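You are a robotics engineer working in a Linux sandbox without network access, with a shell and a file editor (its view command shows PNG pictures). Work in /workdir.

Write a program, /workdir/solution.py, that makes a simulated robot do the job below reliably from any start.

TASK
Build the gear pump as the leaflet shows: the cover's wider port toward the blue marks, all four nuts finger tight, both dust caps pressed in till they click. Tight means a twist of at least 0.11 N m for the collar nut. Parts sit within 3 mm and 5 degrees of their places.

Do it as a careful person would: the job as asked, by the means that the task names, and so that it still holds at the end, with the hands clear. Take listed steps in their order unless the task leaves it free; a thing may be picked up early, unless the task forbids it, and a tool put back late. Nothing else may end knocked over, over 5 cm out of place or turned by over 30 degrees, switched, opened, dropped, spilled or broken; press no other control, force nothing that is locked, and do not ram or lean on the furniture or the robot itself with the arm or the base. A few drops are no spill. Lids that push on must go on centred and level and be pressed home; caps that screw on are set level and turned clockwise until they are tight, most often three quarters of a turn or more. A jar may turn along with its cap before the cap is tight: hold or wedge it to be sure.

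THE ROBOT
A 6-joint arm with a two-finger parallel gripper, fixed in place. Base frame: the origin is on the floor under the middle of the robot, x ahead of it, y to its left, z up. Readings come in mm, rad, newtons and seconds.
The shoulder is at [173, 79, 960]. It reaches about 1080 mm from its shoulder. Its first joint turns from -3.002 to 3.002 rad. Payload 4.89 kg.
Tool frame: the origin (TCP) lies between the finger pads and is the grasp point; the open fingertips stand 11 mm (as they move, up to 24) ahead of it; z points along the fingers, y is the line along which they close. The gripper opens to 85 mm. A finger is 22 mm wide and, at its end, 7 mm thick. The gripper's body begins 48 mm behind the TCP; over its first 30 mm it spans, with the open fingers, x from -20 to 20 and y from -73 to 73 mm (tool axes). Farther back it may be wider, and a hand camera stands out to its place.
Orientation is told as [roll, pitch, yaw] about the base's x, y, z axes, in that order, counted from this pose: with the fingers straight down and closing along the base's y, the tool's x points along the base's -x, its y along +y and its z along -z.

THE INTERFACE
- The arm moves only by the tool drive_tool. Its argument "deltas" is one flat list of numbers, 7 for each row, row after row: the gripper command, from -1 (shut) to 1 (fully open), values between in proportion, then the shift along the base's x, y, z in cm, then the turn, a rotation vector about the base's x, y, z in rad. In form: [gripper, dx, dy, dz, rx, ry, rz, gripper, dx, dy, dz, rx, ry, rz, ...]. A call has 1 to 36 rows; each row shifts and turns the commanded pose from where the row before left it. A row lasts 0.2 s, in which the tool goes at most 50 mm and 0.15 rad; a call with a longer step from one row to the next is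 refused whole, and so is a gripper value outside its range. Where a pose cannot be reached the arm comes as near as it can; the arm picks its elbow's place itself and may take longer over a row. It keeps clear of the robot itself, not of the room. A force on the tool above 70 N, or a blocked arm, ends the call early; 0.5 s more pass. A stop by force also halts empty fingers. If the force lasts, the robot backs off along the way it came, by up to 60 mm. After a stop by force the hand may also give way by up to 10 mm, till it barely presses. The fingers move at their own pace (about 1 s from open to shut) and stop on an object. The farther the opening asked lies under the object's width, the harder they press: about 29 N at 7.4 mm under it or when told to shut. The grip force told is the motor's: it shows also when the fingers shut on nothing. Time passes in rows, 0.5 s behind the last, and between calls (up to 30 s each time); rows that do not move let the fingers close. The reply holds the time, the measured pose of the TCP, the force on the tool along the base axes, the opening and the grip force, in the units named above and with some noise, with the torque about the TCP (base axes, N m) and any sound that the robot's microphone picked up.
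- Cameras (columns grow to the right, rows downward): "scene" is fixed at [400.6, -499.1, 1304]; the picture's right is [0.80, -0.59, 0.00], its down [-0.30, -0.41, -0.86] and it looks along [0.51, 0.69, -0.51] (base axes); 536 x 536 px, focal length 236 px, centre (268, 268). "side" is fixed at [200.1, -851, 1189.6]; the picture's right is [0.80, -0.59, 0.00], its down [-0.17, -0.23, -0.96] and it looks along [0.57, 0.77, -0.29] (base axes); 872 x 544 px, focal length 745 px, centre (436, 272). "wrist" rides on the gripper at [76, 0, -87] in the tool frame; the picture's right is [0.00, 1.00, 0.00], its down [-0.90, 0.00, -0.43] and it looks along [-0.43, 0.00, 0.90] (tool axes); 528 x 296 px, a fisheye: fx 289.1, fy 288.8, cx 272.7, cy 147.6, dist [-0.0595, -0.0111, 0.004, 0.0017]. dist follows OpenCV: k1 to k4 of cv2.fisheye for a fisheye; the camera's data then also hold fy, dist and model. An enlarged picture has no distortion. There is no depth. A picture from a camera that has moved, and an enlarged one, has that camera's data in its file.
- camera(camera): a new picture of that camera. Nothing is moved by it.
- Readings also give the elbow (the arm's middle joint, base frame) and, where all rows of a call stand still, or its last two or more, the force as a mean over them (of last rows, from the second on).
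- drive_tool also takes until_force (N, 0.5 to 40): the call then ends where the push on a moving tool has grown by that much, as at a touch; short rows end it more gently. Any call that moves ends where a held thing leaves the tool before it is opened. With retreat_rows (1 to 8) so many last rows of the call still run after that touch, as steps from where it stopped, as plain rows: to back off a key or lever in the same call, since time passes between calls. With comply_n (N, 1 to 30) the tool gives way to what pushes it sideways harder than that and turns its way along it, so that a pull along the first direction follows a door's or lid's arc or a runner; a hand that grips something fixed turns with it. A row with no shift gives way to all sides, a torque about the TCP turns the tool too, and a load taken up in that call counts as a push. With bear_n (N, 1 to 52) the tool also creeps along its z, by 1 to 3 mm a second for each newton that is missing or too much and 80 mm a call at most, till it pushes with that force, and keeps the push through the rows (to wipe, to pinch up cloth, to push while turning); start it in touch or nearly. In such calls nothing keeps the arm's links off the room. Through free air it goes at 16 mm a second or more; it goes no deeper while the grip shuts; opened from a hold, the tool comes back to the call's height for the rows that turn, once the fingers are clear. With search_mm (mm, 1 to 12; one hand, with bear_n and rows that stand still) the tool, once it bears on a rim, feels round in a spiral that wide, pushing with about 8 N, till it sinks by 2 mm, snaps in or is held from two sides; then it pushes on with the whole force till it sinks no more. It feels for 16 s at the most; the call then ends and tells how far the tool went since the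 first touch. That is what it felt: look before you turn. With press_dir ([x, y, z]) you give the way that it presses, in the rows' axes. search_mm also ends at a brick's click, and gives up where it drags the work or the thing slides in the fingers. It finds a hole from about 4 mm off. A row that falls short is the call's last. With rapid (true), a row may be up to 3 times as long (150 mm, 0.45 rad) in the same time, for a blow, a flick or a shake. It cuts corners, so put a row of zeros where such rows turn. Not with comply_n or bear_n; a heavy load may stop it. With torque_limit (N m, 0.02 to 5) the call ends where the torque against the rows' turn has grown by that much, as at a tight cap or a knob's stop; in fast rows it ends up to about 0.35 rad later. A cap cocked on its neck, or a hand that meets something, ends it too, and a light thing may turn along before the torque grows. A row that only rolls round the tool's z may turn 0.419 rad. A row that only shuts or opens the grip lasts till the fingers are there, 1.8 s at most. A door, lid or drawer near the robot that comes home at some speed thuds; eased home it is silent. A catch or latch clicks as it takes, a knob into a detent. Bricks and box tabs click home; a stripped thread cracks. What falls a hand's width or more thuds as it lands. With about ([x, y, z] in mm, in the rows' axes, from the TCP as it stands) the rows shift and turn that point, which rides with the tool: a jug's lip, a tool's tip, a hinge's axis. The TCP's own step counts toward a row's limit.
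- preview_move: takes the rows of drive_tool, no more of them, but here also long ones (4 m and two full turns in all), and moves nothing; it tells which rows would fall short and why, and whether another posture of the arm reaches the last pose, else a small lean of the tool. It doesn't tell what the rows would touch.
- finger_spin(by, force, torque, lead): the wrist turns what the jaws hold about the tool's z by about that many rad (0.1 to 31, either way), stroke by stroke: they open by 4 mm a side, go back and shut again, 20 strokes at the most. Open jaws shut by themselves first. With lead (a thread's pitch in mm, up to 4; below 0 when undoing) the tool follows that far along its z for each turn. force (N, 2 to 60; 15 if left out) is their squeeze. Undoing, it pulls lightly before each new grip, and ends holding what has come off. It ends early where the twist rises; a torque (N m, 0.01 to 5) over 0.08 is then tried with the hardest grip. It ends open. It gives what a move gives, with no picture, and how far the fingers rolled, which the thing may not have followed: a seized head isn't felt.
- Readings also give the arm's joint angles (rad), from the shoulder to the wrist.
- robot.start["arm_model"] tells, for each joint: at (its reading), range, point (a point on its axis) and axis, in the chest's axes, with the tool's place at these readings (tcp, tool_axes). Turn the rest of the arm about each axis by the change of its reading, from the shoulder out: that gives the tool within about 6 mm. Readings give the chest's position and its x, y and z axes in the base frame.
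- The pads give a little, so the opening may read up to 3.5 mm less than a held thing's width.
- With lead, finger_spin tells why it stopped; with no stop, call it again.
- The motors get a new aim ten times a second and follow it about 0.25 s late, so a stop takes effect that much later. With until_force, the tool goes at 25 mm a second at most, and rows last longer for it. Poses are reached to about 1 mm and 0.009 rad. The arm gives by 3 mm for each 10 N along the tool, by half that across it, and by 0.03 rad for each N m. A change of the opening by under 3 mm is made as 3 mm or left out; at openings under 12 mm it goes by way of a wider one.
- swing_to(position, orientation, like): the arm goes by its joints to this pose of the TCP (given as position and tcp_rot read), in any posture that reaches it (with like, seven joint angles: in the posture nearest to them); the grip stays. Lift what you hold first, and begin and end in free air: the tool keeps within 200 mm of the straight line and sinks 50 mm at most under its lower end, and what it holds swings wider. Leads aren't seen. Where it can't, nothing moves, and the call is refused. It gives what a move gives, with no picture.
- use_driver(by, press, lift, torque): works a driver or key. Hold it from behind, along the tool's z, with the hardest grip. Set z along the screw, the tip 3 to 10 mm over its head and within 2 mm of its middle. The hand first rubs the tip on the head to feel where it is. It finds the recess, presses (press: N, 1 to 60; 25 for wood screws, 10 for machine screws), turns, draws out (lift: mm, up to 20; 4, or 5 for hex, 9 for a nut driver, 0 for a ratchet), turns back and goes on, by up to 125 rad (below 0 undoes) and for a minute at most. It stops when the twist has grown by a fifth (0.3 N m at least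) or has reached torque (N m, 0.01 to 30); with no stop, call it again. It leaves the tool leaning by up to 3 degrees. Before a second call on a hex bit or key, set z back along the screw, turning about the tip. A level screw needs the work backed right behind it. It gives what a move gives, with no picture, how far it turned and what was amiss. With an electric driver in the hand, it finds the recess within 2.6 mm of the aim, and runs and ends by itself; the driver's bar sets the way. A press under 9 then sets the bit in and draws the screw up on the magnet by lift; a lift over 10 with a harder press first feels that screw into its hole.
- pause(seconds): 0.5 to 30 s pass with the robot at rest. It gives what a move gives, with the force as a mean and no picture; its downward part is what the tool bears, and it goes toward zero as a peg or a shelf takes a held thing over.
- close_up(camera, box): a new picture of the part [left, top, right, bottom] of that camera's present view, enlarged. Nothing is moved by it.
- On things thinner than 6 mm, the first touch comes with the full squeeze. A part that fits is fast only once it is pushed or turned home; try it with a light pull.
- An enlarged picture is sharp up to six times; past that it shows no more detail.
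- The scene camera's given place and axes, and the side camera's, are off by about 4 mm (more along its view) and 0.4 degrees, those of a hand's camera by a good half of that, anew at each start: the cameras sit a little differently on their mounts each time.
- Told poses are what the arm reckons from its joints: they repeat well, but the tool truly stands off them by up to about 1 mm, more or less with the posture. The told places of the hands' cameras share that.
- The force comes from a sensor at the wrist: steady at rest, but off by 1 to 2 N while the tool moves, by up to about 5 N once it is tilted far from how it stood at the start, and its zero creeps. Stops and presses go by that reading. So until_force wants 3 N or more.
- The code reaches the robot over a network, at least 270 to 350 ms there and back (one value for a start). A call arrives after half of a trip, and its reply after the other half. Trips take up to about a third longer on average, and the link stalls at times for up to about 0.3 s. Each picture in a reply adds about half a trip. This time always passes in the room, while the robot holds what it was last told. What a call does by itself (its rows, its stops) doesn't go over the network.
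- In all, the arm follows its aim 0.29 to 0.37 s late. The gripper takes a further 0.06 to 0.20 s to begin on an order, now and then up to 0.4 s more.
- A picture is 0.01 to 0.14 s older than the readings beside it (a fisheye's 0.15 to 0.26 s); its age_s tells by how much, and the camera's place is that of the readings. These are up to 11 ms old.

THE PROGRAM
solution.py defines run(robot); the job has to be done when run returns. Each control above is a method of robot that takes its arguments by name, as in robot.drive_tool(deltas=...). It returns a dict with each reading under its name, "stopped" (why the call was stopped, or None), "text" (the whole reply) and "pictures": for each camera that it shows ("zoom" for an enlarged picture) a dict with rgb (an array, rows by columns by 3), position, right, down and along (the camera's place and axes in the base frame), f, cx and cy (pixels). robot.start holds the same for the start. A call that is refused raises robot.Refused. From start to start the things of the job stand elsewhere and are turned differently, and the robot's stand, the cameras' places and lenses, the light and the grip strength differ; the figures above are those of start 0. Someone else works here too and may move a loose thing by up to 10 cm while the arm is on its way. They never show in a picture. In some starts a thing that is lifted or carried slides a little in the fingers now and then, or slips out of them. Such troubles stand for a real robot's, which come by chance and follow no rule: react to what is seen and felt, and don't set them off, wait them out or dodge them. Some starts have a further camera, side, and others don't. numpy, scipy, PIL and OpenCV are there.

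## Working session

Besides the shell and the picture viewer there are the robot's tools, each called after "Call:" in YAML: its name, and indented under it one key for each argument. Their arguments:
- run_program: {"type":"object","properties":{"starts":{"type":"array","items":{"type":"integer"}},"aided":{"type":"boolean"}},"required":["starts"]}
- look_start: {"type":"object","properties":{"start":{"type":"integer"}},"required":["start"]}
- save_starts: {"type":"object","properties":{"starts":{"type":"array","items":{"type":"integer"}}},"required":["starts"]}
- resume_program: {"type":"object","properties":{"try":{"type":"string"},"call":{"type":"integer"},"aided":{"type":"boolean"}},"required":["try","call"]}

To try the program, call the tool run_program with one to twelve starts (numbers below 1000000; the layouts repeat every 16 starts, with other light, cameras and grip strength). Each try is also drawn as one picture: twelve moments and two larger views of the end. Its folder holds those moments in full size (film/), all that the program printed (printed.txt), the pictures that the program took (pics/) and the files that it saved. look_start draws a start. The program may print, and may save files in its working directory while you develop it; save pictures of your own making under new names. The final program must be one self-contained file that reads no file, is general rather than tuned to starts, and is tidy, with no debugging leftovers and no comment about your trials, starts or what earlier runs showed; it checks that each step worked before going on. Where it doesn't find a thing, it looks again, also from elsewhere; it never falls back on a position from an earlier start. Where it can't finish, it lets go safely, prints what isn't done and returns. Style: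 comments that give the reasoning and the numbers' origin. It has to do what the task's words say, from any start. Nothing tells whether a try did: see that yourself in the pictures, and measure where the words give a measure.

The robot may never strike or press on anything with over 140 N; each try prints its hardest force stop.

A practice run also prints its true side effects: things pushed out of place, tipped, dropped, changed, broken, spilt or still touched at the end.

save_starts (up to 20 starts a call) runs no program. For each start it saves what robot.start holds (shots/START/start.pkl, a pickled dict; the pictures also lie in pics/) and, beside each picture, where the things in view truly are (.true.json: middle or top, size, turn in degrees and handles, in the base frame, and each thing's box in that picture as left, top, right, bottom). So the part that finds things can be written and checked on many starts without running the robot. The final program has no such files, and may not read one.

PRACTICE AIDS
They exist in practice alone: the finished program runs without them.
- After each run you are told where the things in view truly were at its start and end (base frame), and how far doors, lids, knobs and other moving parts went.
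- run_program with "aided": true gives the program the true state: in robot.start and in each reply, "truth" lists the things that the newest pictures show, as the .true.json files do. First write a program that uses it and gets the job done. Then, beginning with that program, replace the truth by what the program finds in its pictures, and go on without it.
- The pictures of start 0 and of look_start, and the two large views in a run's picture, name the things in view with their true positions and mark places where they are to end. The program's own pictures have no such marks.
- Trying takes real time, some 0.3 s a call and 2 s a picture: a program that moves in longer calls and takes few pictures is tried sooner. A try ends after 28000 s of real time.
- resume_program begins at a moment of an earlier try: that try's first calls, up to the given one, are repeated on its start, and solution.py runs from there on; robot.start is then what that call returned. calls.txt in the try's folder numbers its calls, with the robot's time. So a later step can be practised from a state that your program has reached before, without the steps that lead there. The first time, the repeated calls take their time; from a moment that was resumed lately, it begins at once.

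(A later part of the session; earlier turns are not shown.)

```bash
cd /workdir && cat src/c_vision.py src/d_arm.py
```

```text
# ------------------------------------------------------------------------- pictures and fitting

def disc(radius):
    return cv2.getStructuringElement(cv2.MORPH_ELLIPSE, (2 * int(radius) + 1,) * 2)


class View:
    """A picture whose camera sits at `mount` on `tool`; `hand` lists the hand's boxes on that tool."""

    def __init__(self, picture, tool, mount=np.eye(4), hand=()):
        self.picture, self.tool, self.frame, self.hand = picture, tool, tool @ mount, hand
        self.rgb = np.asarray(picture["rgb"])
        self.size = np.array(self.rgb.shape[1::-1])
        self.focal = np.array([picture["f"], picture.get("fy", picture["f"])])
        self.centre = np.array([picture["cx"], picture["cy"]]) - 0.5
        self.lens = picture.get("dist")
        # The root evens out the contrast of edges on dark and on bright parts.
        soft = cv2.GaussianBlur(np.sqrt(self.rgb.astype(np.float32) / 255), (0, 0), 0.9)
        self.slope = [cv2.Sobel(soft, cv2.CV_32F, *order, scale=1 / 8) for order in ((1, 0), (0, 1))]
        # Most of a picture is plain, so its median slope is the camera's grain.
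        self.grain = max(float(np.median(length(np.dstack(self.slope)))), 0.0012)

    @property
    def eye(self):
        return self.frame[:3, 3]

    def _bend(self, angle):
        return angle * (1 + sum(k * angle ** (2 * i + 2) for i, k in enumerate(self.lens)))

    def project(self, points):
        local = (points - self.eye) @ self.frame[:3, :3]
        if self.lens is None:
            scale = 1 / np.maximum(local[..., 2], 1e-3)
        else:
            out = np.maximum(length(local[..., :2]), 1e-9)
            scale = self._bend(np.arctan2(out, local[..., 2])) / out
        return self.centre + self.focal * local[..., :2] * scale[..., None]

    def onto(self, pixels, z):
        """Where the rays through these pixels meet the level z."""
        flat = (np.asarray(pixels, float) - self.centre) / self.focal
        if self.lens is not None:
            angle = out = np.maximum(length(flat), 1e-9)
            for _ in range(8):
                angle = angle + out - self._bend(angle)
            flat = flat * (np.tan(angle) / out)[..., None]
        ray = np.concatenate([flat, np.ones_like(flat[..., :1])], -1) @ self.frame[:3, :3].T
        return self.eye + ray * ((z - self.eye[2]) / ray[..., 2:])

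    def inside(self, pixels, border=2):
        return ((pixels >= border) & (pixels < self.size - 1 - border)).all(-1)

    def scale(self, point):
        """Pixels to the mm at that point."""
        step = self.project(np.array([point, point + self.frame[:3, 0]]))
        return length(step[1] - step[0])

    def sample(self, image, pixels):
        pixels = np.asarray(pixels, np.float32)
        return cv2.remap(image, pixels[..., 0], pixels[..., 1], cv2.INTER_LINEAR)

    def unhidden(self, points, solids=()):
        seen = np.ones(len(points), bool)
        local = carry(inverse(self.tool), points)
        rays = carry(inverse(self.tool), self.eye) - local
        for low, high in self.hand:
            enter, leave = through_box(local, rays / length(rays)[:, None], low - 0.3, high + 0.3)
            seen &= leave < enter
        for thing in solids:
            seen &= ~thing.hides(points, self.eye)
        return seen

    def shows(self, points, solids):
        """The share of the points that are in the picture and not hidden."""
        return (self.inside(self.project(points), 6) & self.unhidden(points, solids)).mean()

    def silhouette(self, clouds, border):
        """Which pixels the clouds' convex hulls cover, with `border` pixels to spare."""
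        mask = np.zeros(self.rgb.shape[:2], np.uint8)
        for cloud in clouds:
            cloud = cloud[(cloud - self.eye) @ self.frame[:3, 2] > 10]
            if len(cloud):
                cv2.fillConvexPoly(mask, cv2.convexHull(np.round(self.project(cloud)).astype(np.int32)), 1)
        return cv2.dilate(mask, disc(border)) > 0

    def colours(self):
        """Each pixel's colour class.  Hues count from the bench's, which takes out the camera's cast."""
        soft = np.log(cv2.GaussianBlur(self.rgb.astype(np.float32), (0, 0), 1.0) + 6)  # +6 calms dark pixels
        hue = soft[..., ::2] - soft[..., 1:2]
        paint = hue[(hue[..., 0] < -0.14) & (hue[..., 1] < 0.03) & (hue[..., 1] > hue[..., 0])]
        hue -= np.median(paint, axis=0) if len(paint) > 0.03 * soft[..., 0].size else (-0.27, -0.11)
        nearest = np.argmin([length(hue - np.float32(known[1:])) for known in HUES], axis=0)
        colours = np.array([known[0] for known in HUES], np.uint8)[nearest]
        colours[length(hue) < 0.13] = GREEN  # shade and gloss move the paint's hue by up to 0.1
        colours[self.silhouette([carry(self.tool, lattice(*box, 15)) for box in self.hand], 8)] = UNSEEN
        return colours

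    def changes(self, old):
        """For each pixel, from 0 to 1, how plainly it differs from an older picture from the same place."""
        pixels = np.dstack(np.meshgrid(*map(np.arange, self.size)))
        warped = old.sample(old.rgb, old.project(self.onto(pixels, BENCH + DECK)))
        now, then = (np.log(cv2.GaussianBlur(rgb.astype(np.float32), (0, 0), 1.2) + 10) for rgb in (self.rgb, warped))
        now -= np.median(now - then, axis=(0, 1))  # the camera may have set its exposure anew
        # Edges may lie two pixels apart, and grain makes up to 4 % of the brightness.
        off = np.maximum(now - cv2.dilate(then, disc(2)), cv2.erode(then, disc(2)) - now).max(axis=-1)
        return np.clip((off - 0.04) / 0.1, 0, 1) * warped.any(axis=-1)

    def outline(self, shape, frame, solids=()):
        """The shape's edge points that are seen (own frame), their pixels and normals there."""
        points, along = shape.edges(carry(inverse(frame), self.eye))
        pixels = self.project(carry(frame, points))
        keep = self.inside(pixels) & self.unhidden(carry(frame, points), solids)
        along = self.project(carry(frame, points[keep] + 0.1 * along[keep])) - pixels[keep]
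        normals = np.c_[along[:, 1], -along[:, 0]] / np.maximum(length(along), 1e-9)[:, None]
        return points[keep], pixels[keep], normals

    def edgeness(self, dx, dy, nx, ny):
        """Slope across an edge of that normal, less the slope along it, in units of the grain."""
        return np.maximum(length(dx * nx + dy * ny) - length(dx * ny - dy * nx), 0) / self.grain

    def match(self, shape, frame, reach, solids=()):
        """For each seen edge point, the picture's edge within `reach` mm across it."""
        points, pixels, normals = self.outline(shape, frame, solids)
        if len(points) < 8:
            return np.zeros((0, 3)), np.zeros((0, 2)), np.zeros((0, 2)), np.zeros(0)
        span = max(reach * self.scale(carry(frame, shape.middle)), 1.5)
        steps = np.arange(-np.ceil(2 * span) - 1, np.ceil(2 * span) + 2) / 2
        across = pixels[:, None] + normals[:, None] * steps[:, None]
        dx, dy = (self.sample(image, across) for image in self.slope)
        strength = self.edgeness(dx, dy, normals[:, :1, None], normals[:, 1:, None])
        before, here, after = strength[:, :-2], strength[:, 1:-1], strength[:, 2:]
        worth = (here > before) * (here >= after) * here / (here + 6)
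        k = (worth * np.exp(-(steps[1:-1] / span) ** 2)).argmax(axis=1)
        before, here, after, worth = (a[np.arange(len(k)), k] for a in (before, here, after, worth))
        offset = steps[k + 1] + 0.25 * (after - before) / np.maximum(2 * here - before - after, 1e-6)
        return points, pixels + normals * np.where(worth > 0, offset, 0)[:, None], normals, worth

    def misses(self, frame, matches):
        """How far (mm) the matched edges lie from where the pose puts them."""
        points, targets, normals, _ = matches
        if not len(points):
            return np.zeros(0)
        points = carry(frame, points)
        return ((self.project(points) - targets) * normals).sum(1) / self.scale(points.mean(axis=0))

    def support(self, shape, frame, solids=()):
        """The share of the seen edge points that lie on a plain edge of the picture."""
        matches = self.match(shape, frame, 0.6, solids)
        if not len(matches[0]):
            return 0.0
        allowed = max(0.45, 0.9 / self.scale(carry(frame, shape.middle)))
        return float(np.mean((np.abs(self.misses(frame, matches)) < allowed) & (matches[3] > 0.3)))

    def search(self, shape, frames, reach, solids=(), best=3):
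        """Slide each pose over the bench by up to `reach`; the best as (score, pose)."""
        middle = carry(frames[0], shape.middle)
        shrink = min(1.0, 1.5 / self.scale(middle))  # cells of 0.7 mm are fine enough to start a fit
        span = int(np.ceil(reach * self.scale(middle) * shrink))
        around = int(1.3 * shape.radius * self.scale(middle) + span / shrink) + 4
        low = np.clip(self.project(middle).astype(int) - around, 0, self.size - 8)
        high = np.clip(self.project(middle).astype(int) + around, low + 8, self.size)
        dx, dy = (image[low[1]:high[1], low[0]:high[0]] for image in self.slope)
        maps = []
        for a in np.arange(8) * np.pi / 8:
            edge = self.edgeness(dx, dy, *level(a)[:2].astype(np.float32)).astype(np.float32)
            edge = cv2.dilate(edge / (edge + 6), np.ones((int(1 / shrink) | 1,) * 2, np.uint8))
            edge = cv2.resize(edge, None, fx=shrink, fy=shrink, interpolation=cv2.INTER_AREA)
            edge = cv2.GaussianBlur(edge, (0, 0), 0.7)
            # Less its surroundings, so that clutter scores no better than a plain bench.
            maps.append(np.pad(edge - 0.7 * cv2.GaussianBlur(edge, (0, 0), 4), span + 1))
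        windows = np.lib.stride_tricks.sliding_window_view(np.array(maps), (2 * span + 1,) * 2, (1, 2))
        found = []
        for frame in frames:
            _, pixels, normals = self.outline(shape, frame, solids)
            cells = np.round((pixels - low + 0.5) * shrink + 0.5).astype(int)
            keep = ((cells >= 0) & (cells < windows.shape[2:0:-1])).all(1)
            if keep.sum() < 8:
                continue
            bins = np.round(heading(normals[keep].T) * 8 / np.pi).astype(int) % 8
            scores = windows[bins, cells[keep, 1], cells[keep, 0]].sum(axis=0) / (keep.sum() + 10)
            slide = (np.array(np.unravel_index(scores.argmax(), scores.shape))[::-1] - span) / shrink
            middle = carry(frame, shape.middle)
            moved = self.onto(self.project(middle) + slide, middle[2])
            found.append((float(scores.max()), shifted(frame, moved - middle)))
        return sorted(found, key=lambda item: -item[0])[:best]


def settle(misses, worth, state, spread, tolerance):
    """Robust least squares for a state whose entries are expected within `spread` of zero."""
    free = np.flatnonzero(spread)
    state = state.copy()
    base = misses(state)
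    slopes = np.array([(misses(state + 0.01 * spread * (np.arange(len(state)) == k)) - base) / 0.01
                       for k in free]).T
    step = np.zeros(len(free))
    for _ in range(5):
        # Neighbouring edge points share their errors, so each counts as good to 1 mm only.
        weight = worth / (1 + ((base + slopes @ step) / tolerance) ** 2) ** 2
        step = -np.linalg.solve(slopes.T * weight @ slopes + np.eye(len(free)),
                                slopes.T * weight @ base + state[free] / spread[free])
    state[free] += step * spread[free]
    return state


def nudged(frame, state, pivot, axes=np.eye(3)):
    """The pose shifted by state[:3] and turned about `pivot` by state[3:], both along `axes`."""
    rotation = turn(axes @ state[3:6])
    return pose(pivot + rotation @ (frame[:3, 3] - pivot) + axes @ state[:3], rotation @ frame[:3, :3])


def fit(shape, frame, views, spread, solids=(), axes=np.eye(3), reaches=(1.8, 1.2, 0.8, 0.6)):
    """Draw a pose onto the pictures' edges.  Returns the pose and its support."""
    pivot, state, spread = carry(frame, shape.middle), np.zeros(6), np.array(spread, float)
    for reach in reaches:
        matches = [view.match(shape, nudged(frame, state, pivot, axes), reach, solids) for view in views]
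        worth = np.concatenate([m[3] for m in matches])
        if not len(worth):
            return frame, 0.0

        def misses(trial):
            placed = nudged(frame, trial, pivot, axes)
            return np.concatenate([view.misses(placed, m) for view, m in zip(views, matches)])

        state = settle(misses, worth, state, spread, 0.8 * reach)
    frame = nudged(frame, state, pivot, axes)
    return frame, float(np.mean([view.support(shape, frame, solids) for view in views]))


# ------------------------------------------------------------------------------------------ arm

FINGERS_DOWN = np.diag([-1.0, 1.0, -1.0])
FULL_OPENING = 85.0


def hand_axes(yaw, tilt=0.0):
    """Fingers down, the camera looking toward `yaw`; a tilt swings the fingertips that way."""
    return turn(Z * yaw) @ turn(-Y * tilt) @ FINGERS_DOWN


def fingertip(opening):
    """How far the fingertips stand ahead of the TCP: they ride on links of 57 mm."""
    return np.sqrt(57.15 ** 2 - (opening / 2 - 5) ** 2) - 32.5


def hand_boxes(opening):
    """The hand as boxes in the tool frame, measured on pictures of it from two sides.

    The last three, the two cameras' housings and the gripper's base, are out of the camera's view.
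    """
    y, z = opening / 2, fingertip(opening)
    finger = [((-11, y, z - 38), (11, y + 6.8, z)),  # pad
              ((-7.5, y + 6.8, z - 38), (7.5, y + 14.5, z - 6)),  # its back
              ((-14, y, z - 60), (14, y + 18, z - 38)),  # knuckles
              ((-14, y + 18, z - 60), (14, y + 34, z - 44)),
              ((-19.5, 0, z - 78), (19.5, min(y + 44, 73), z - 60)),  # links
              ((-19.5, 0, -105), (19.5, 73, z - 78))]
    other = [((a[0], -b[1], a[2]), (b[0], -a[1], b[2])) for a, b in finger]
    return np.array(finger + other + [((-20, -25, -105), (20, 25, -48)), ((-57, -20, -122), (-30, 20, -84)),
                                      ((38, -16, -125), (101, 16, -84)), ((-38, -38, -150), (38, 38, -104))])


class Kinematics:
    """The arm's joints as the robot describes them, for many postures at once."""

    def __init__(self, start):
        model = start["arm_model"]
        chest = pose(start["chest position"], np.array(start["chest axes"]).T)
        self.at, self.limits = np.array(model["at"]), np.array(model["range"])
        self.points = carry(chest, model["point"])
        self.axes = np.array(model["axis"]) @ chest[:3, :3].T
        self.tool = chest @ pose(model["tcp"], np.array(model["tool_axes"]).T)
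        self.foot = np.r_[self.points[0, :2], BENCH]

    def forward(self, joints):
        """Tool poses, and each joint's point and axis."""
        moved = np.tile(np.eye(4), (len(joints), 1, 1))
        points, axes = [], []
        for point, axis, angle in zip(self.points, self.axes, (joints - self.at).T):
            points.append(moved[:, :3, :3] @ point + moved[:, :3, 3])
            axes.append(moved[:, :3, :3] @ axis)
            step = np.tile(np.eye(4), (len(joints), 1, 1))
            step[:, :3, :3] = turn(angle[:, None] * axis)
            step[:, :3, 3] = point - step[:, :3, :3] @ point
            moved = moved @ step
        return moved @ self.tool, np.stack(points, 1), np.stack(axes, 1)

    def solve(self, tools):
        """Joint angles in the starting posture's family, and which of the poses they reach."""
        tools = np.asarray(tools)
        joints = np.tile(self.at, (len(tools), 1))
        joints[:, 0] += wrap(heading((tools[:, :3, 3] - self.points[0]).T)
                             - heading(self.tool[:3, 3] - self.points[0]))
        for _ in range(40):
            now, points, axes = self.forward(joints)
            twist = Rotation.from_matrix(tools[:, :3, :3] @ now[:, :3, :3].transpose(0, 2, 1)).as_rotvec()
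            error = np.c_[tools[:, :3, 3] - now[:, :3, 3], 200 * twist]
            if np.abs(error).max() < 0.2:
                break
            slopes = np.concatenate([np.cross(axes, now[:, None, :3, 3] - points), 200 * axes], -1)
            step = np.linalg.solve(slopes @ slopes.transpose(0, 2, 1) + 25 * np.eye(7),
                                   slopes @ error[..., None])[..., 0]
            joints += step / np.maximum(1, np.abs(step).max(1, keepdims=True) / 0.4)
            joints[:, 6] = wrap(joints[:, 6])
            joints[:, 3] = np.maximum(joints[:, 3], 0.16)  # a stretched elbow has no reach to spare
        inside = (joints >= self.limits[:, 0] - 1e-6) & (joints <= self.limits[:, 1] + 1e-6)
        return joints, (length(error) < 1.5) & inside.all(1) & (np.abs(joints[:, 6]) < 2.9)

    def bulk(self, tools, opening):
        """Points on the hand, the wrist and the forearm's end at each pose, and which poses are reached."""
        tools = np.asarray(tools)
        joints, reached = self.solve(tools)
        _, points, _ = self.forward(joints)
        hand = np.vstack([lattice(low, high, 4 if high[2] > -20 else 11) for low, high in hand_boxes(opening)])
        # The last link runs 100 mm along the tool's z to the wrist's corner.  No link is over 110 mm thick.
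        spine = [points[:, 6], points[:, 6] - 100 * tools[:, :3, 2], points[:, 5], points[:, 4], points[:, 3]]
        ball = lattice((-1, -1, -1), (1, 1, 0), 0.7)
        ball = 55 * ball / length(ball)[:, None]
        links = [(a + share * (b - a))[:, None] + ball for a, b in zip(spine, spine[1:])
                 for share in np.arange(0, 1, 0.25)]
        return np.concatenate([hand @ tools[:, :3, :3].transpose(0, 2, 1) + tools[:, None, :3, 3], *links], 1), reached


class Arm:
    """Moves by poses rather than rows, and takes pictures with the hand camera."""

    def __init__(self, robot):
        self.robot, self.kinematics, self.heard = robot, Kinematics(robot.start), []
        self.read(robot.start)
        self.aim, self.asked, self.foot = self.tool, FULL_OPENING, self.kinematics.foot
        self.lens = robot.start["pictures"]["wrist"]
        self.mount = inverse(self.tool) @ self.told(self.lens)

    @staticmethod
    def told(picture):
        axes = Rotation.from_matrix(np.c_[picture["right"], picture["down"], picture["along"]])
        return pose(picture["position"], axes.as_matrix())

    def read(self, reply):
        self.reply = reply
        self.tool = pose(reply["position"],
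                         Rotation.from_euler("xyz", reply["tcp_rot"]).as_matrix() @ FINGERS_DOWN)
        self.force, self.opening = np.array(reply["ft_force"]), reply["gripper_width"]
        self.heard += [line for line in reply["text"].splitlines() if line.startswith("heard")]
        return reply

    @property
    def holds(self):
        """The motor also pulls when the fingers are shut on nothing."""
        return self.reply["gripper_force"] > 4 and self.opening > 1.5

    def go(self, *goals, opening=None, stride=40.0, swing=0.12, rest=0, **options):
        """Straight through the goals, `stride` mm a row.  False if the move was cut short."""
        self.asked = self.asked if opening is None else float(np.clip(opening, 0, FULL_OPENING))
        grip = 2 * self.asked / FULL_OPENING - 1
        rows = []
        for goal in goals:
            shift, twist = goal[:3, 3] - self.aim[:3, 3], turn_vector(goal @ inverse(self.aim))
            count = int(np.ceil(max(length(shift) / stride, length(twist) / swing, 1)))
            # The robot rounds each row to 0.1 mm; rounding the running sum keeps that from adding up.
            path = np.round(np.linspace(0 * shift, shift, count + 1), 1)
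            twist = np.round(twist / count, 4)
            rows += [[grip, *(step / 10), *twist] for step in np.diff(path, axis=0)]
            self.aim = pose(self.aim[:3, 3] + path[-1], turn(twist * count) @ self.aim[:3, :3])
        rows += [[grip, 0, 0, 0, 0, 0, 0]] * rest
        for k in range(0, len(rows), 36):
            reply = self.read(self.robot.drive_tool(deltas=np.ravel(rows[k:k + 36]).tolist(), **options))
            if reply["stopped"] or "out of reach" in reply["text"]:
                self.aim = self.tool
                return False
        if "bear_n" in options:
            self.aim = self.tool
        return True

    def trim_aim(self):
        """In free air the tool is where it was aimed, to 0.3 mm; what is left tells how far the count is off."""
        off = np.r_[self.tool[:3, 3] - self.aim[:3, 3], turn_vector(self.tool @ inverse(self.aim))]
        self.aim = nudged(self.aim, off * (0.3 if length(off) < 1.2 else 1), self.aim[:3, 3])

    def spin(self, **options):
        """Turn a nut stroke by stroke.  True if the twist rose to the torque asked for."""
        reply = self.read(self.robot.finger_spin(**options))
        self.aim, self.asked = self.tool, self.opening
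        return "rose to the torque" in (reply["stopped"] or "")

    def zoom(self, box):
        picture = self.robot.close_up(camera="wrist", box=[float(x) for x in box])["pictures"]["zoom"]
        return View({**picture, "box": box}, self.tool, self.mount, hand_boxes(self.opening)[:-3])

    def picture(self, point, radius):
        """The hand camera's view, enlarged to `radius` mm around a point."""
        wide = View(self.lens, self.tool, self.mount)
        # Below 88 px across, six times enlarged, there is no more detail.
        half = np.clip(radius * wide.scale(point), 44, 130)
        middle = np.clip(wide.project(point), half, wide.size - half)
        return self.zoom(np.r_[middle - half, middle + half])
```

```bash
cd /workdir && cat src/e_scene.py src/f_cell.py | head -c 29900
```

```text
# ------------------------------------------------------------------------------------ the bench

class Grid:
    """Square cells over the part of the bench that the arm can reach."""
    CELL = 2.0

    def __init__(self, low, high):
        self.low, self.size = np.array(low[:2]), tuple(((high - low)[:2] / self.CELL).astype(int))

    def blank(self, kind=np.uint8):
        return np.zeros(self.size[::-1], kind)

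    def cells(self, points):
        cells = np.round((points[..., :2] - self.low) / self.CELL).astype(int)
        return np.clip(cells, 0, np.array(self.size) - 1)

    def point(self, cell, z=BENCH):
        return np.r_[self.low + self.CELL * np.array(cell), z]

    def spread(self, view, image, z):
        """What a picture without distortion shows of each cell, were the bench at height z."""
        lens = np.array([[view.focal[0], 0, view.centre[0]], [0, view.focal[1], view.centre[1]], [0, 0, 1]])
        plane = np.c_[self.CELL * X, self.CELL * Y, self.point((0, 0), z) - view.eye]
        return cv2.warpPerspective(image, lens @ view.frame[:3, :3].T @ plane, self.size,
                                   flags=cv2.INTER_NEAREST | cv2.WARP_INVERSE_MAP)


def resting(kind, rest, point, yaw):
    return pose((point[0], point[1], BENCH), turn(Z * yaw)) @ kind.rests[rest]


def yaws(kind, rest, step):
    """The turns on the bench that give different looks, so spaced that no edge moves over `step` mm."""
    period = kind.period if rest != "lying" else np.pi if kind.reversible else 2 * np.pi
    reach = length(kind.shape.half) if rest != "lying" else kind.shape.radius
    return np.linspace(0, period, max(1, int(np.ceil(period * reach / step))), endpoint=False)


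def slack(kind, rest, shift, yaw):
    """The spread of a fit for a thing that keeps its height and tilt."""
    return [shift, shift, 0.3, 0, 0, yaw if kind.period or rest in ("lying", "askew") else 0]


def best_views(thing, views, solids, count=3):
    """The nearest pictures that show most of the thing."""
    worth = [view.shows(thing.points(60), solids) ** 3 / length(view.eye - thing.middle) for view in views]
    return [views[k] for k in np.argsort(worth)[::-1][:count] if worth[k] > 0]


def likeness(thing, views, solids):
    """How well a thing's silhouette fills a patch of its own colour with green all round it."""
    inner, outer = np.zeros(6), np.zeros(6)
    for view in views:
        scale = view.scale(thing.middle)
        near = [other for other in solids if length(other.middle - thing.middle) < 200]
        unknown = ~view.silhouette([block for other in near for block in other.blocks], 2 + scale)
        ring = view.silhouette(thing.blocks, 3 + 4 * scale) & ~view.silhouette(thing.blocks, 2 + scale)
        inner += np.bincount(view.colours[view.silhouette(thing.blocks, 0) & unknown], minlength=6)
        outer += np.bincount(view.colours[ring & unknown], minlength=6)
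    if inner[GREEN:].sum() < 30:  # it stands in or before a known thing, where only its edges can tell
        return 0.8
    inner, outer = inner / inner[GREEN:].sum(), outer / max(outer[GREEN:].sum(), 1)
    # Steel walls mirror the bench, and a hull takes in the gaps of teeth: up to 40 % of it may be green.
    filled = min(1, (1 - inner[GREEN]) / (0.6 if thing.kind.colour == GREY else 0.95))
    return max(0, filled - outer[GREY:].sum()) * min(1, inner[thing.kind.colour] / 0.35)


class Survey:
    """Tells from a set of pictures what lies where on the bench, the large things first."""

    def __init__(self, views, grid, known=()):
        self.views, self.grid, self.things = views, grid, []
        self.colours = [view.colours.copy() for view in views]
        self.shares = {}
        green = cv2.erode((self.share(0)[GREEN] > 0.5).astype(np.uint8), disc(8))
        self.top = grid.blank()
        if green.any():
            cv2.fillConvexPoly(self.top, cv2.convexHull(cv2.findNonZero(green)), 1)
        # No part is 130 mm wide: where so much is not green, there is the leaflet or the floor.
        self.elsewhere = cv2.morphologyEx((self.share(0)[GREEN] < 0.3).astype(np.uint8), cv2.MORPH_OPEN, disc(32))
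        for _ in range(2):  # back into the corners that the opening has rounded
            self.elsewhere = cv2.dilate(self.elsewhere, disc(7)) & (self.share(0)[GREEN] < 0.3)
        self.bench = self.top & (1 - cv2.dilate(self.elsewhere, disc(1)))
        for thing in known:
            self.accept(thing)

    def share(self, height):
        """For each colour and cell, the share of the pictures that show it there at that height."""
        if height not in self.shares:
            votes = np.zeros((6, *self.grid.size[::-1]), np.uint8)
            for view, colours in zip(self.views, self.colours):
                votes += self.grid.spread(view, colours, BENCH + height) == np.arange(6)[:, None, None]
            self.shares[height] = votes / np.maximum(votes[GREEN:].sum(axis=0), 1).astype(np.float32)
        return self.shares[height]

    def accept(self, thing):
        """From now on the thing's pixels are explained and speak for nothing else."""
        self.things.append(thing)
        self.shares = {}
        for view, colours in zip(self.views, self.colours):
            colours[view.silhouette(thing.blocks, 2)] = UNSEEN

    def hints(self, kind, rest, count):
        """Places and turns where a patch of the kind's size and colour stands out from the green."""
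        body = carry(kind.rests[rest], kind.shape.filling)
        # Steel walls mirror the bench, so the patch is sought at the top of the highest wide section.
        layers = np.arange(0, body[:, 2].max(), 5) + 5
        sections = [body[(body[:, 2] < z) & (body[:, 2] > z - 7)] for z in layers]
        sizes = np.array([len(np.unique(np.round(section[:, :2] / 3), axis=0)) for section in sections])
        k = np.flatnonzero(sizes >= 0.7 * sizes.max())[-1]
        body, share = sections[k], self.share(min(layers[k], np.round(body[:, 2].max() / 5) * 5))
        patches = (0.25 * share[GREY:].sum(axis=0) + 0.75 * share[kind.colour]) * self.bench
        coarse = max(1, int(kind.shape.half.min() / 11))  # cells to one: large things need less detail
        patches, cell = cv2.blur(patches, (coarse, coarse))[::coarse, ::coarse], coarse * Grid.CELL
        half = int(length(body[:, :2]).max() / cell) + 6
        best, best_yaw = np.zeros_like(patches), np.zeros_like(patches)
        for yaw in yaws(kind, rest, 9):
            inner = np.zeros((2 * half + 1,) * 2, np.float32)
            cells = np.round(body @ turn(Z * yaw).T / cell).astype(int) + half
            inner[cells[:, 1], cells[:, 0]] = 1
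            inner = cv2.morphologyEx(inner, cv2.MORPH_CLOSE, disc(1))
            ring = cv2.dilate(inner, disc(5)) - cv2.dilate(inner, disc(2))
            score = cv2.filter2D(patches, -1, inner / inner.sum() - ring / ring.sum())
            best_yaw[score > best] = yaw
            best = np.maximum(best, score)
        for _ in range(count):
            _, score, _, at = cv2.minMaxLoc(best)
            if score < 0.27:
                return
            cv2.circle(best, at, int(length(body[:, :2]).max() / cell * 0.7) + 3, 0, -1)
            yield resting(kind, rest, self.grid.point(coarse * np.array(at)), best_yaw[at[::-1]])

    def examine(self, kind, rest, frame, count=3):
        """The thing that best fits the pictures near a hint, from the best `count` of them."""
        views = best_views(Thing(kind, frame), self.views, self.things, count)
        if not views:
            return Thing(kind, frame, rest)
        return recognise(kind, rest, frame, views, 5 + kind.shape.radius / 4, self.things)

    def find(self, wanted, rests=("standing",), count=3):
        """Accept the best fitting things, up to the wanted number of each kind."""
        found = [self.examine(kind, rest, frame, count) for kind, number in wanted.items() if number
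                 for rest in rests if rest in kind.rests for frame in self.hints(kind, rest, number + 3)]
        for thing in sorted(found, key=lambda thing: -thing.support):
            if thing.support > 0.45 and wanted[thing.kind] and not any(overlap(thing, t) for t in self.things):
                wanted = {**wanted, thing.kind: wanted[thing.kind] - 1}
                self.accept(thing)

    def clutter(self, foot):
        """Corners of blocks that enclose what is no known thing, such as the leaflet and the tin."""
        def patches(mask):
            for edge in cv2.findContours(mask, cv2.RETR_EXTERNAL, cv2.CHAIN_APPROX_SIMPLE)[0]:
                corners = np.array([self.grid.point(c) for c in cv2.boxPoints(cv2.minAreaRect(edge))])
                yield corners, *sorted(np.diff(corners[:3], axis=0), key=length)

        taken = (self.share(4)[GREY:].sum(axis=0) > 0.7) * cv2.erode(self.top, disc(3))
        taken = cv2.morphologyEx(taken, cv2.MORPH_OPEN, disc(2))
        # Few things stand taller than they are wide.
        blocks = [corners + Z * (length(short) + 8) for corners, short, _ in patches(taken * (1 - self.elsewhere))]
        for corners, short, long in patches(cv2.morphologyEx(taken * self.elsewhere, cv2.MORPH_OPEN, disc(10))):
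            if length(long) < 280:
                blocks.append(corners + Z * 140)
                continue
            # Only the leaflet is this long.  It leans away from the arm and rises 1.3 mm to the mm.
            back = short / length(short) * np.sign(short @ (corners[0] - foot))
            front = corners[np.argsort(corners @ back)[:2]]
            blocks += [np.vstack([front + back * (depth - 3), front + back * (depth + 10)])
                       + Z * (15 + 1.4 * (depth + 10)) for depth in range(0, 170, 10)]
        return blocks


def overlap(thing, other):
    points = carry(inverse(other.frame) @ thing.frame, thing.shape.filling)
    same = other.kind is not FIXTURE and length(thing.middle - other.middle) < 8
    return same or other.shape.contains(points).mean() > 0.15


def recognise(kind, rest, frame, views, reach, solids):
    """Search the first picture within `reach` of a pose, then fit the best finds to all pictures."""
    period = kind.period if rest != "lying" else 2 * np.pi
    turns = yaws(kind, rest, 2.5)
    if period >= np.pi:  # a long thing's direction is known, but not which end is which
        turns = turns[np.abs(wrap(turns, np.pi)) < 0.25]
    middle = carry(frame, kind.shape.middle)
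    frames = [nudged(frame, np.r_[0, 0, 0, Z * yaw], middle) for yaw in turns]
    found = [Thing(kind, frame, rest)]
    for _, frame in views[0].search(kind.shape, frames, reach, solids):
        frame, support = fit(kind.shape, frame, views, slack(kind, rest, 3, 0.08), solids)
        found.append(Thing(kind, frame, rest, support))
    best = max(found, key=lambda thing: thing.support)
    if len(views) > 1:  # far pictures disagree by up to 1 mm, so each judges the pose that suits it best
        best.support = np.mean([fit(kind.shape, best.frame, [view], slack(kind, rest, 0.7, 0), solids,
                                    reaches=(1.2, 0.7))[1] for view in views])
    best.edges, best.support = best.support, np.sqrt(best.support * likeness(best, views, solids))
    return best


def news(kind, view, old, then, now):
    """For each pixel, how much it speaks for a part of that kind having come there since the old picture.

    `then` and `now` list the things known at the two times.
    """
    def cover(things):
        return view.silhouette([block for thing in things for block in thing.blocks], 2)

    fresh = np.maximum(view.changes(old), cover(t for t in then if t not in now) & ~cover(now))
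    # Shadows change the bench too, but leave it green.
    fresh *= np.select([view.colours == kind.colour, view.colours == GREEN], [1.0, 0.2], 0.6)
    # A pixel as it was counts less against than a new one for: a known thing may hide the part.
    evidence = (1.4 * fresh - 0.4) * ~(cover(t for t in now if t not in then) | (view.colours == UNSEEN))
    return cv2.GaussianBlur(evidence.astype(np.float32), (0, 0), 2)


def fill_news(shape, views, evidence, places):
    """Poses, the best first, in which the shape fills what is new in the pictures.

    Random poses at the likeliest places climb in ever smaller steps, while the worst drop out.
    """
    def worth(points):
        return sum(view.sample(image, view.project(points)) for view, image in zip(views, evidence))

    body = shape.filling[RANDOM.choice(len(shape.filling), 60)] - shape.middle
    middles = places.reshape(-1, 3)[RANDOM.choice(np.argsort(worth(places), axis=None)[-300:], 2000)]
    axes = Rotation.from_quat(RANDOM.normal(size=(2000, 4))).as_matrix()
    for size in np.geomspace(0.5, 0.03, 24):
        steps = RANDOM.normal(0, size, (5, len(axes), 6)) * (np.arange(5) > 0)[:, None, None]
        middles = (middles + steps[..., :3] * shape.radius / 2).reshape(-1, 3)
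        axes = (turn(steps[..., 3:].reshape(-1, 3)).reshape(5, -1, 3, 3) @ axes).reshape(-1, 3, 3)
        points = body @ axes.transpose(0, 2, 1) + middles[:, None]
        scores = (worth(points) - (points[..., 2] < BENCH) * len(views)).mean(axis=1).reshape(5, -1)
        keep = np.argsort(-scores.max(axis=0))[:int(0.85 * scores.shape[1])]
        keep += scores.argmax(axis=0)[keep] * scores.shape[1]
        middles, axes = middles[keep], axes[keep]
    return [pose(middle - turned @ shape.middle, turned) for middle, turned in zip(middles, axes)]


def identify(kind, frames, views, solids):
    """The part that best fits the pictures' edges, from rough poses at any tilt and height."""
    shape, middle = kind.shape, carry(frames[0], kind.shape.middle)

    def fitted(frame, state):
        frame = nudged(frame, state, carry(frame, shape.middle), frame[:3, :3])
        frame, support = fit(shape, frame, views, [3, 3, 3, 0.2, 0.2, 0.2], solids, reaches=(3, 2, 1.2, 0.7))
        thing = Thing(kind, frame, "askew", support)
        # Inside a known thing it would only borrow that thing's edges.
        return Thing(kind, frame) if any(overlap(thing, other) for other in solids) else thing

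    # A silhouette hardly tells one end from the other, nor a gear's teeth from its gaps.
    flips = [np.zeros(6), np.r_[0, 0, 0, np.pi * X], np.r_[0, 0, 0, Z * kind.period / 2], np.r_[0, 0, 0, np.pi * Y]]
    found = [fitted(frame, flips[k % 4]) for k, frame in enumerate(frames)]
    for count in (5, 3, 2):
        found = sorted(found, key=lambda thing: -thing.support)[:count]
        found += [fitted(thing.frame, flip + RANDOM.normal(0, 1, 6) * np.repeat([1.5, 2 / shape.radius], 3) * loose)
                  for thing in found for flip, loose in [(f, 0) for f in flips[1:]] + [(flips[0], 1)] * 4]
    for rest in kind.rests:
        for yaw in np.arange(0, np.pi, 0.45) if rest == "lying" or kind.period >= np.pi else (0,):
            found.append(recognise(kind, rest, resting(kind, rest, middle, yaw), views, 12, solids))
    # A plain rest on the bench is the likelier, and has less freedom to fit.
    return max(found, key=lambda thing: thing.edges + 0.06 * (thing.rest != "askew") * (thing.support > 0.45))


def room(clouds, blocks, cell, enough):
    """For each cloud of points, the mm it keeps from the blocks (at most `enough`); -1 if it touches.

    A block counts from the bench up to its highest corner, so the way straight up is as clear.
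    """
    result = np.full(len(clouds), -1.0)
    low = clouds[..., :2].min(axis=(0, 1)) - enough
    size = ((clouds[..., :2].max(axis=(0, 1)) + enough - low) / cell).astype(int) + 2
    heights = np.zeros(size[::-1], np.float32)
    for block in sorted(blocks, key=lambda block: block[:, 2].max()):
        corners = cv2.convexHull(np.round((block[:, :2] - low) / cell * 8).astype(np.int32))
        cv2.fillConvexPoly(heights, corners, float(block[:, 2].max()), shift=3)
    column, row = np.round((clouds[..., :2] - low) / cell).astype(int).transpose(2, 0, 1)
    free = clouds[..., 2].min(axis=1) > BENCH
    for step in range(int(enough / cell) + 1):
        free &= (clouds[..., 2] > heights[row, column] + 0.3 * step * cell).all(axis=1)
        result[free] = step * cell
        heights = cv2.dilate(heights, np.ones((3, 3), np.uint8) if step % 2 else disc(1))
    return result


# ------------------------------------------------------------------- knowing the bench, moving

class Trouble(Exception):
    """A step did not go as planned.  The text says what was seen or felt; `thing` is now in doubt."""

    def __init__(self, text, thing=None):
        super().__init__(text)
        self.thing = thing


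class Cell:
    """The arm, and what it knows of the bench."""

    def __init__(self, robot):
        self.robot, self.arm = robot, Arm(robot)
        self.grid = Grid(self.arm.foot - (150, 1150, 0), self.arm.foot + 1200)
        self.fixture, self.rack, self.bench = None, None, None
        self.loose, self.built, self.clutter = [], [], []
        self.held = None  # a thing with its pose in the tool frame
        self.memory = []  # pictures, each with the things that were known to be there
        self.surveys = 0

    def solids(self, *without):
        return [t for t in (self.fixture, self.rack, *self.built, *self.loose) if t and t not in without]

    def bulk(self, tools, opening):
        """Points on the hand, the wrist and the held part at each pose, and which poses are reached."""
        clouds, reached = self.arm.kinematics.bulk(tools, opening)
        if self.held:
            clouds = np.concatenate([clouds, [carry(tool, self.held.points(400)) for tool in tools]], 1)
        return clouds, reached

    def room(self, tools, opening, without=(), cell=1.0, enough=8):
        """The room that the hand and its load keep at each pose; -1 if they touch, -2 if out of reach."""
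        if not len(tools):
            return np.zeros(0)
        clouds, reached = self.bulk(tools, opening)
        blocks = self.clutter + [block for thing in self.solids(*without) for block in thing.blocks]
        result = np.full(len(tools), -2.0)
        if reached.any():
            result[reached] = room(clouds[reached], blocks, cell, enough)
        return result

    def outward(self, frame):
        return heading(frame[:3, 3] - self.arm.foot)

    def swivel(self, tool):
        """How far the hand is turned from having its camera on the side of the arm."""
        return wrap(heading(tool[:3, 1]) - np.pi / 2 - self.outward(tool))

    def arc(self, start, end):
        """Poses between two, round the arm's foot, so that the wrist never passes its end stop."""
        def polar(tool):
            yaw = self.outward(tool) + self.swivel(tool)
            return np.r_[self.outward(tool), length((tool[:3, 3] - self.arm.foot)[:2]), tool[2, 3], yaw,
                         turn_vector(hand_axes(yaw).T @ tool[:3, :3])]
        a, b = polar(start), polar(end)
        count = int(np.ceil(max(length(end[:3, 3] - start[:3, 3]) / 36, length((b - a)[3:]) / 0.11, 1)))
        return [pose(self.arm.foot + level(p[0]) * p[1] + Z * (p[2] - BENCH), hand_axes(p[3]) @ turn(p[4:]))
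                for p in np.linspace(a, b, count + 1)]

    def within_reach(self, tools):
        """The poses, each drawn toward the arm as far as it takes to reach it."""
        tools = np.array(tools)
        for _ in range(25):
            short = ~self.arm.kinematics.solve(tools)[1]
            if not short.any():
                break
            tools[short, :3, 3] -= [8 * level(self.outward(tool)) for tool in tools[short]]
        return tools

    def travel(self, goal, opening=None):
        """Up, across at a height that clears everything by 16 mm, and down to the goal."""
        arm = self.arm
        width = arm.opening if opening is None else max(opening, arm.opening)
        ends = np.array([arm.aim, goal])
        way = self.arc(arm.aim, shifted(goal, Z * (arm.aim[2, 3] - goal[2, 3])))

        def across(heights):
            return self.within_reach([shifted(tool, Z * (z - tool[2, 3])) for tool, z in zip(way, heights)])

        # Any loose thing may have been moved into the way, so the tallest one sets the least height.
        tallest = max([25] + [thing.top - BENCH for thing in self.loose if thing.on_bench])
        hang = (ends[:, 2, 3] - self.bulk(ends, width)[0][..., 2].min(axis=1)).max()
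        heights = np.full(len(way), BENCH + tallest + 12 + hang)
        heights[[0, -1]] = np.maximum(heights[0], ends[:, 2, 3])
        for lift in (15, 15, 15, 20, 20, 25, 30, 40, 50, 0):
            # A part is carried low and at half speed, so that it does not fly far should it slip.
            path = across(maximum_filter1d(heights, 3 if self.held else 2 * len(way) + 1))
            blocked = self.room(path, width, cell=4, enough=16) < 16
            if not blocked.any():
                break
            heights[blocked] = path[blocked, 2, 3] + lift
        # The arm follows late and cuts corners, so it gets a row's rest at each.
        self.move(path[0], *path, path[-1], goal, opening=opening, stride=22 if self.held else 40, rest=1)
        arm.trim_aim()

    def move(self, *goals, **options):
        if not self.arm.go(*goals, **options):
            raise Trouble(f"a move ended early: {self.arm.reply['stopped'] or 'out of reach'}")

    def vantage(self, point, distance, swivel, slant, tilt=0.0):
        """The pose that shows a point from `distance`, `slant` off the vertical."""
        yaw = heading(point - self.arm.foot) + swivel
        axes = hand_axes(yaw, tilt)
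        eye = point + distance * (Z * np.cos(slant) - level(yaw) * np.sin(slant))
        return pose(eye - axes @ self.arm.mount[:3, 3], axes)

    def overview(self):
        """Pictures of all the bench in reach, from three rings of places 480 mm over it."""
        arm, scene = self.arm, self.robot.start["pictures"]["scene"]
        scene = View(scene, arm.told(scene))

        def on_bench(point):
            pixels = scene.project(point + lattice((-120, -120, 0), (120, 120, 0), 20))
            pixels = pixels[scene.inside(pixels)].astype(int)
            return (scene.colours[pixels[:, 1], pixels[:, 0]] == GREEN).sum() > 40

        views = []
        for radius, step, tilt in ((350, 0.6, 0.0), (550, 0.45, 0.0), (730, 0.37, 0.1)):
            # Each new survey stands between the places of the last, to see what those had hidden.
            bearings = [a for a in (np.arange(-6, 7) + 0.5 * (self.surveys % 2)) * step
                        if abs(a) < 2.3 and on_bench(arm.foot + level(a) * (radius + 150))]
            if bearings and self.outward(arm.aim) > np.mean(bearings):
                bearings.reverse()
            for bearing in bearings:
                axes = hand_axes(bearing, tilt)
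                eye = arm.foot + level(bearing) * radius + Z * 480
                self.travel(pose(eye - axes @ arm.mount[:3, 3], axes), opening=0)
                # Two halves, short of the corners where the fisheye shows little detail.
                views += [arm.zoom(np.array(box) * np.tile(arm.lens["rgb"].shape[1::-1], 2))
                          for box in ((0.18, 0.02, 0.55, 0.68), (0.48, 0.02, 0.85, 0.68))]
        self.surveys += 1
        return views

    def calibrate(self, guess):
        """Measure the fixture and how the camera truly sits on the hand.  Returns the pictures."""
        arm, shape, middle = self.arm, FIXTURE.shape, guess.frame[:3, 3]
        tools = [self.vantage(middle, 270, *way) for way in (
            (-1.3, 0.3), (-0.7, 0.05, -0.3), (-0.7, 0.75, 0.4), (0, 0.3), (0.7, 0.75, 0.4), (0.7, 0.05, -0.3), (1.3, 0.3))]
        views, matches = [], []
        for tool, spare in zip(tools, self.room(tools, 0, cell=4, enough=24)):
            if spare >= 24:
                self.travel(tool)
                view = arm.picture(middle - Z * 10, 110)
                frame = view.search(shape, [guess.frame], 10, best=1)[0][1]
                frame, support = fit(shape, frame, [view], [3, 3, 3, 0.01, 0.01, 0.02])
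                if support > 0.45:
                    views.append(view)
                    matches.append(view.match(shape, frame, 0.8))
        if len(views) < 3:
            raise Trouble("the fixture is not plain to see from close by")

        def misses(state):
            for view in views:
                view.frame = view.tool @ arm.mount @ pose(state[6:9], turn(state[9:]))
            placed = nudged(guess.frame, state, middle)
            return np.concatenate([view.misses(placed, found) for view, found in zip(views, matches)])

        state, spread = np.zeros(12), np.array([5, 5, 0.3, 0, 0, 0.03, 2, 2, 2, 0.006, 0.006, 0.006])
        for tolerance in (10, 3, 1, 0.6):
            state = settle(misses, np.concatenate([m[3] for m in matches]), state, spread, tolerance)
        arm.mount = arm.mount @ pose(state[6:9], turn(state[9:]))
        self.fixture = Thing(FIXTURE, nudged(guess.frame, state, middle))
        return views

    def add_parts(self, survey, wanted):
        """Add to the loose parts what the survey shows of the missing ones."""
        def missing(kind):
            return wanted[kind] - sum(thing.kind is kind and thing not in self.built for thing in survey.things)

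        for kind, x, foot in RACK_HOLES if self.rack else ():
            frame = self.rack.frame @ pose((x, 0, foot))
            if missing(kind) and not any(overlap(Thing(kind, frame), thing) for thing in self.loose):
                thing = survey.examine(kind, "standing", frame)
                if thing.edges > 0.28:  # against wood only the edges tell; an empty hole gives under 0.2
                    survey.accept(thing)
        for group in (PLATES, SHAFTS, (NARROW, NUT, BLUE_CAP, RED_CAP), (PIN,)):
            for rests in (("standing",) if group is PLATES else ("standing", "lying"), ("inverted",)):
                survey.find({kind: missing(kind) for kind in group}, rests)
        self.loose = [thing for thing in survey.things if thing.kind.width and thing not in self.built]

    def survey(self, wanted):
        """Find the loose parts anew: `wanted` tells how many there are of each kind."""
        views, near = self.overview(), []
        if not self.fixture:
            first = Survey(views, self.grid)
            first.find({FIXTURE: 1}, count=1)
            if not first.things:
                raise Trouble("the fixture is not to be seen")
            self.clutter = first.clutter(self.arm.foot) + first.things[0].blocks
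            near = self.calibrate(first.things[0])
            for view in views + near:
                view.frame = view.tool @ self.arm.mount
        survey = Survey(views, self.grid, [self.fixture, *self.built])
        survey.find({RACK: 1})
        self.rack, self.loose = next((thing for thing in survey.things if thing.kind is RACK), None), []
        self.add_parts(survey, wanted)
        self.bench = survey.bench
        self.clutter = survey.clutter(self.arm.foot) + [carry(self.fixture.frame, bolt) for bolt in BOLTS]
        self.memory = self.memory or [(view, self.solids()) for view in views + near]

    def remember_pump(self):
        """Keep pictures of the pump as it now stands, to tell later what has fallen onto it."""
        top = self.fixture.frame[:3, 3] + Z * 45
        self.memory = [(view, things) for view, things in self.memory if not set(things) & set(self.built)]
        tools = [self.vantage(top, 240, *way) for way in ((-1.1, 0.4), (0, 0.3), (1.1, 0.4))]
        for tool in self.within_reach(tools):
            self.travel(tool, opening=0)
            self.memory.append((self.arm.picture(top, 80), self.solids()))

    def seek(self, kind, place, reach):
        """Find a part within `reach` of a place, however it lies, by what has changed in the pictures."""
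        place, span, views, evidence = np.r_[place[:2], BENCH], np.array([reach, reach, 0]), [], []
        for old, things in self.memory:
            if old.inside(old.project(place + lattice(-span / 2, span / 2, 40))).sum() > 3:
                if length(self.arm.aim[:3, 3] - old.tool[:3, 3]) > 2:
                    self.travel(old.tool, opening=0)
                views.append(self.arm.zoom(old.picture["box"]))
                evidence.append(news(kind, views[-1], old, things, self.solids()))
        if not views:
            return False
        # It may lie as high as the studs' tips, but is likelier to lie low.
        places = place + span * RANDOM.uniform(-1, 1, (400, 1000, 3))
        places[..., 2] += (DECK + STUD_TOP + 15) * RANDOM.random((400, 1000)) ** 2
        frames = fill_news(kind.shape, views, evidence, places)
        views = best_views(Thing(kind, frames[0]), views, self.solids())
        thing = identify(kind, frames, views, self.solids()) if views else Thing(kind, frames[0])
        if thing.edges > 0.45:
            self.loose.append(thing)
        return thing in self.loose
```

```bash
cd /workdir && cat src/e_scene.py src/f_cell.py | tail -c +29901; cat src/g_grips.py
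```

```text
# ---------------------------------------------------------------------------------------- grips

PAD = 11.0  # half the width of a finger's pad


class Grip:
    """The tool's pose in a part's frame.  `cost` tells how much less it is liked, in mm of room."""

    def __init__(self, tip, axes, width, cost):
        self.frame, self.width, self.cost = pose(tip - fingertip(width) * axes[:, 2], axes), width, cost


def likes(kind, frame, rest="standing"):
    """The poses in which a part looks and fits the same as in this one."""
    if rest == "lying":
        middle = kind.shape.middle
        return [frame] + [frame @ nudged(np.eye(4), np.r_[0, 0, 0, np.pi * Y], middle)] * kind.reversible
    return [frame @ pose(axes=turn(Z * yaw)) for yaw in np.arange(0, 6.28, kind.period or np.pi / 12)]


def upright_grips(kind):
    """The grips from above with which a standing part can be built in.

    A slight tilt or shift gets round neighbours and adds reach.  A nut is turned about the tool's
    axis, so it allows neither.  A round shaft can be taken at any turn to the gear's teeth.
    """
    tilts = (0,) if kind is NUT else (0, 0.06, -0.06, 0.12, -0.12)
    shifts = (0, 3.5, -3.5) if kind in (NARROW, *CAPS) else (0,)
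    turns = np.arange(6) * TOOTH / 6 if kind in SHAFTS else (0, np.pi) if kind is COVER else (0,)
    return [Grip(Z * (kind.tips + PAD * abs(np.sin(tilt))) + level(yaw) * shift, hand_axes(yaw, tilt), kind.width,
                 15 * abs(tilt) + 0.15 * abs(shift)) for tilt in tilts for shift in shifts for yaw in turns]


def grips_in(kind, axes, frames, more=0):
    """Grips in these axes: on each section the one with most of it under the pads, and `more` at random.

    The pads reach 1.5 mm past where they touch and stay 0.8 mm off any wider section.  With the part
    at any of the frames, they stay 1.3 mm over the bench.
    """
    walls = [wall @ axes for wall in kind.shape.walls]
    whole, cell = np.vstack(walls), 0.5
    xs, zs = (np.arange(whole[:, k].min() - 12, whole[:, k].max() + 12, cell) for k in (0, 2))
    x, z = np.meshgrid(xs[:-1] + cell / 2, zs[1:])  # places for the middle of the pad's tip

    def covered(points, margin):
        marks = np.histogram2d(points[:, 2] - margin, points[:, 0], (zs, xs))[0] > 0
        return cv2.boxFilter(marks.cumsum(axis=0).astype(np.float32), -1, (int(2 * (PAD + margin) / cell) | 1, 1),
                             normalize=False, borderType=cv2.BORDER_CONSTANT)

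    for section in walls + [whole] * (len(walls) > 1):
        low, high = section[:, 1].min(), section[:, 1].max()
        sides = [section[np.abs(section[:, 1] - y) < 0.1] for y in (low, high)]
        share = np.minimum(*(covered(side, -1.5) for side in sides))
        share *= covered(whole[(whole[:, 1] < low - 0.3) | (whole[:, 1] > high + 0.3)], 0.8) == 0
        share *= z < zs[0] + 72  # the palm is that far behind the tips, less the 12 mm of this map's border
        for frame, dx, y in itertools.product(frames, (PAD, -PAD), (low - 12, high + 12)):
            share *= carry(frame, np.dstack([x + dx, 0 * x + y, z]) @ axes.T)[..., 2] > BENCH + 1.3
        if not share.any() or high - low > FULL_OPENING - 10:
            continue
        fullest = np.argmax((share > 0) + share / share.max() - 0.02 * np.abs(x - sides[0][:, 0].mean()))
        for k in (fullest, *RANDOM.choice(np.flatnonzero(share), more)):
            tip = np.array([x.flat[k], (low + high) / 2, z.flat[k]])
            touch = sides[0][(np.abs(sides[0][:, 0] - tip[0]) < PAD) & (sides[0][:, 2] < tip[2])]
            # A contact under 12 mm long lets the part pivot, the more so the farther from its middle.
            span = length(np.ptp(touch, axis=0))
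            lever = length((touch.mean(axis=0) - kind.shape.middle @ axes)[::2])
            yield Grip(axes @ tip, axes, high - low, 0.4 * max(12 - span, 0) + 0.05 * lever)


@functools.cache
def shifting_grips(kind, rest, new_rest):
    """The grips, tilted by up to 55 degrees, that take a part from one rest on the bench to another."""
    grips, frames = [], [resting(kind, r, (0, 0), 0) for r in (rest, new_rest)]
    for yaw in np.arange(0, 6, np.pi / 2 if "lying" in (rest, new_rest) else np.pi):
        for tilt in (0, 0.3, -0.3, 0.6, -0.6, 0.78, -0.78, 0.96, -0.96):
            axes = np.round(frames[0][:3, :3]).T @ hand_axes(yaw, tilt)
            lean = max(angle_between(frame[:3, :3] @ axes[:, 2], -Z) for frame in frames)
            grip = min(grips_in(kind, axes, frames), key=lambda grip: grip.cost, default=None) if lean < 1 else None
            if grip:
                grip.cost += 2 * lean
                grips.append(grip)
    return grips


def any_grips(thing):
    """Grips for a part however it lies: by its ends or across it, the hand leaning by under 55 degrees."""
    kind, up = thing.kind, thing.frame[2, :3]
    first = np.pi / 2 + (0 if kind.period else heading(up))
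    for across in [Z] + [level(first + a) for a in np.arange(0, 3.14, kind.period or np.pi / 8)]:
        down = (up @ across) * across - up
        for tilt, y in itertools.product((0, 0.3, -0.3, 0.6, -0.6, 0.9, -0.9), (across, -across)):
            z = turn(across * tilt) @ down / max(length(down), 1e-9)
            if z @ up < -0.57:
                for grip in grips_in(kind, np.c_[np.cross(y, z), y, z], [thing.frame], 12):
                    grip.cost += 2 * angle_between(z, -up) + 4 * abs(up @ across)
                    yield grip


def way_out(tool):
    """The way, per mm of height, in which open fingers leave a part: upward, but along their pads."""
    way = Z - tool[2, 1] * tool[:3, 1]
    return way / way[2]
```

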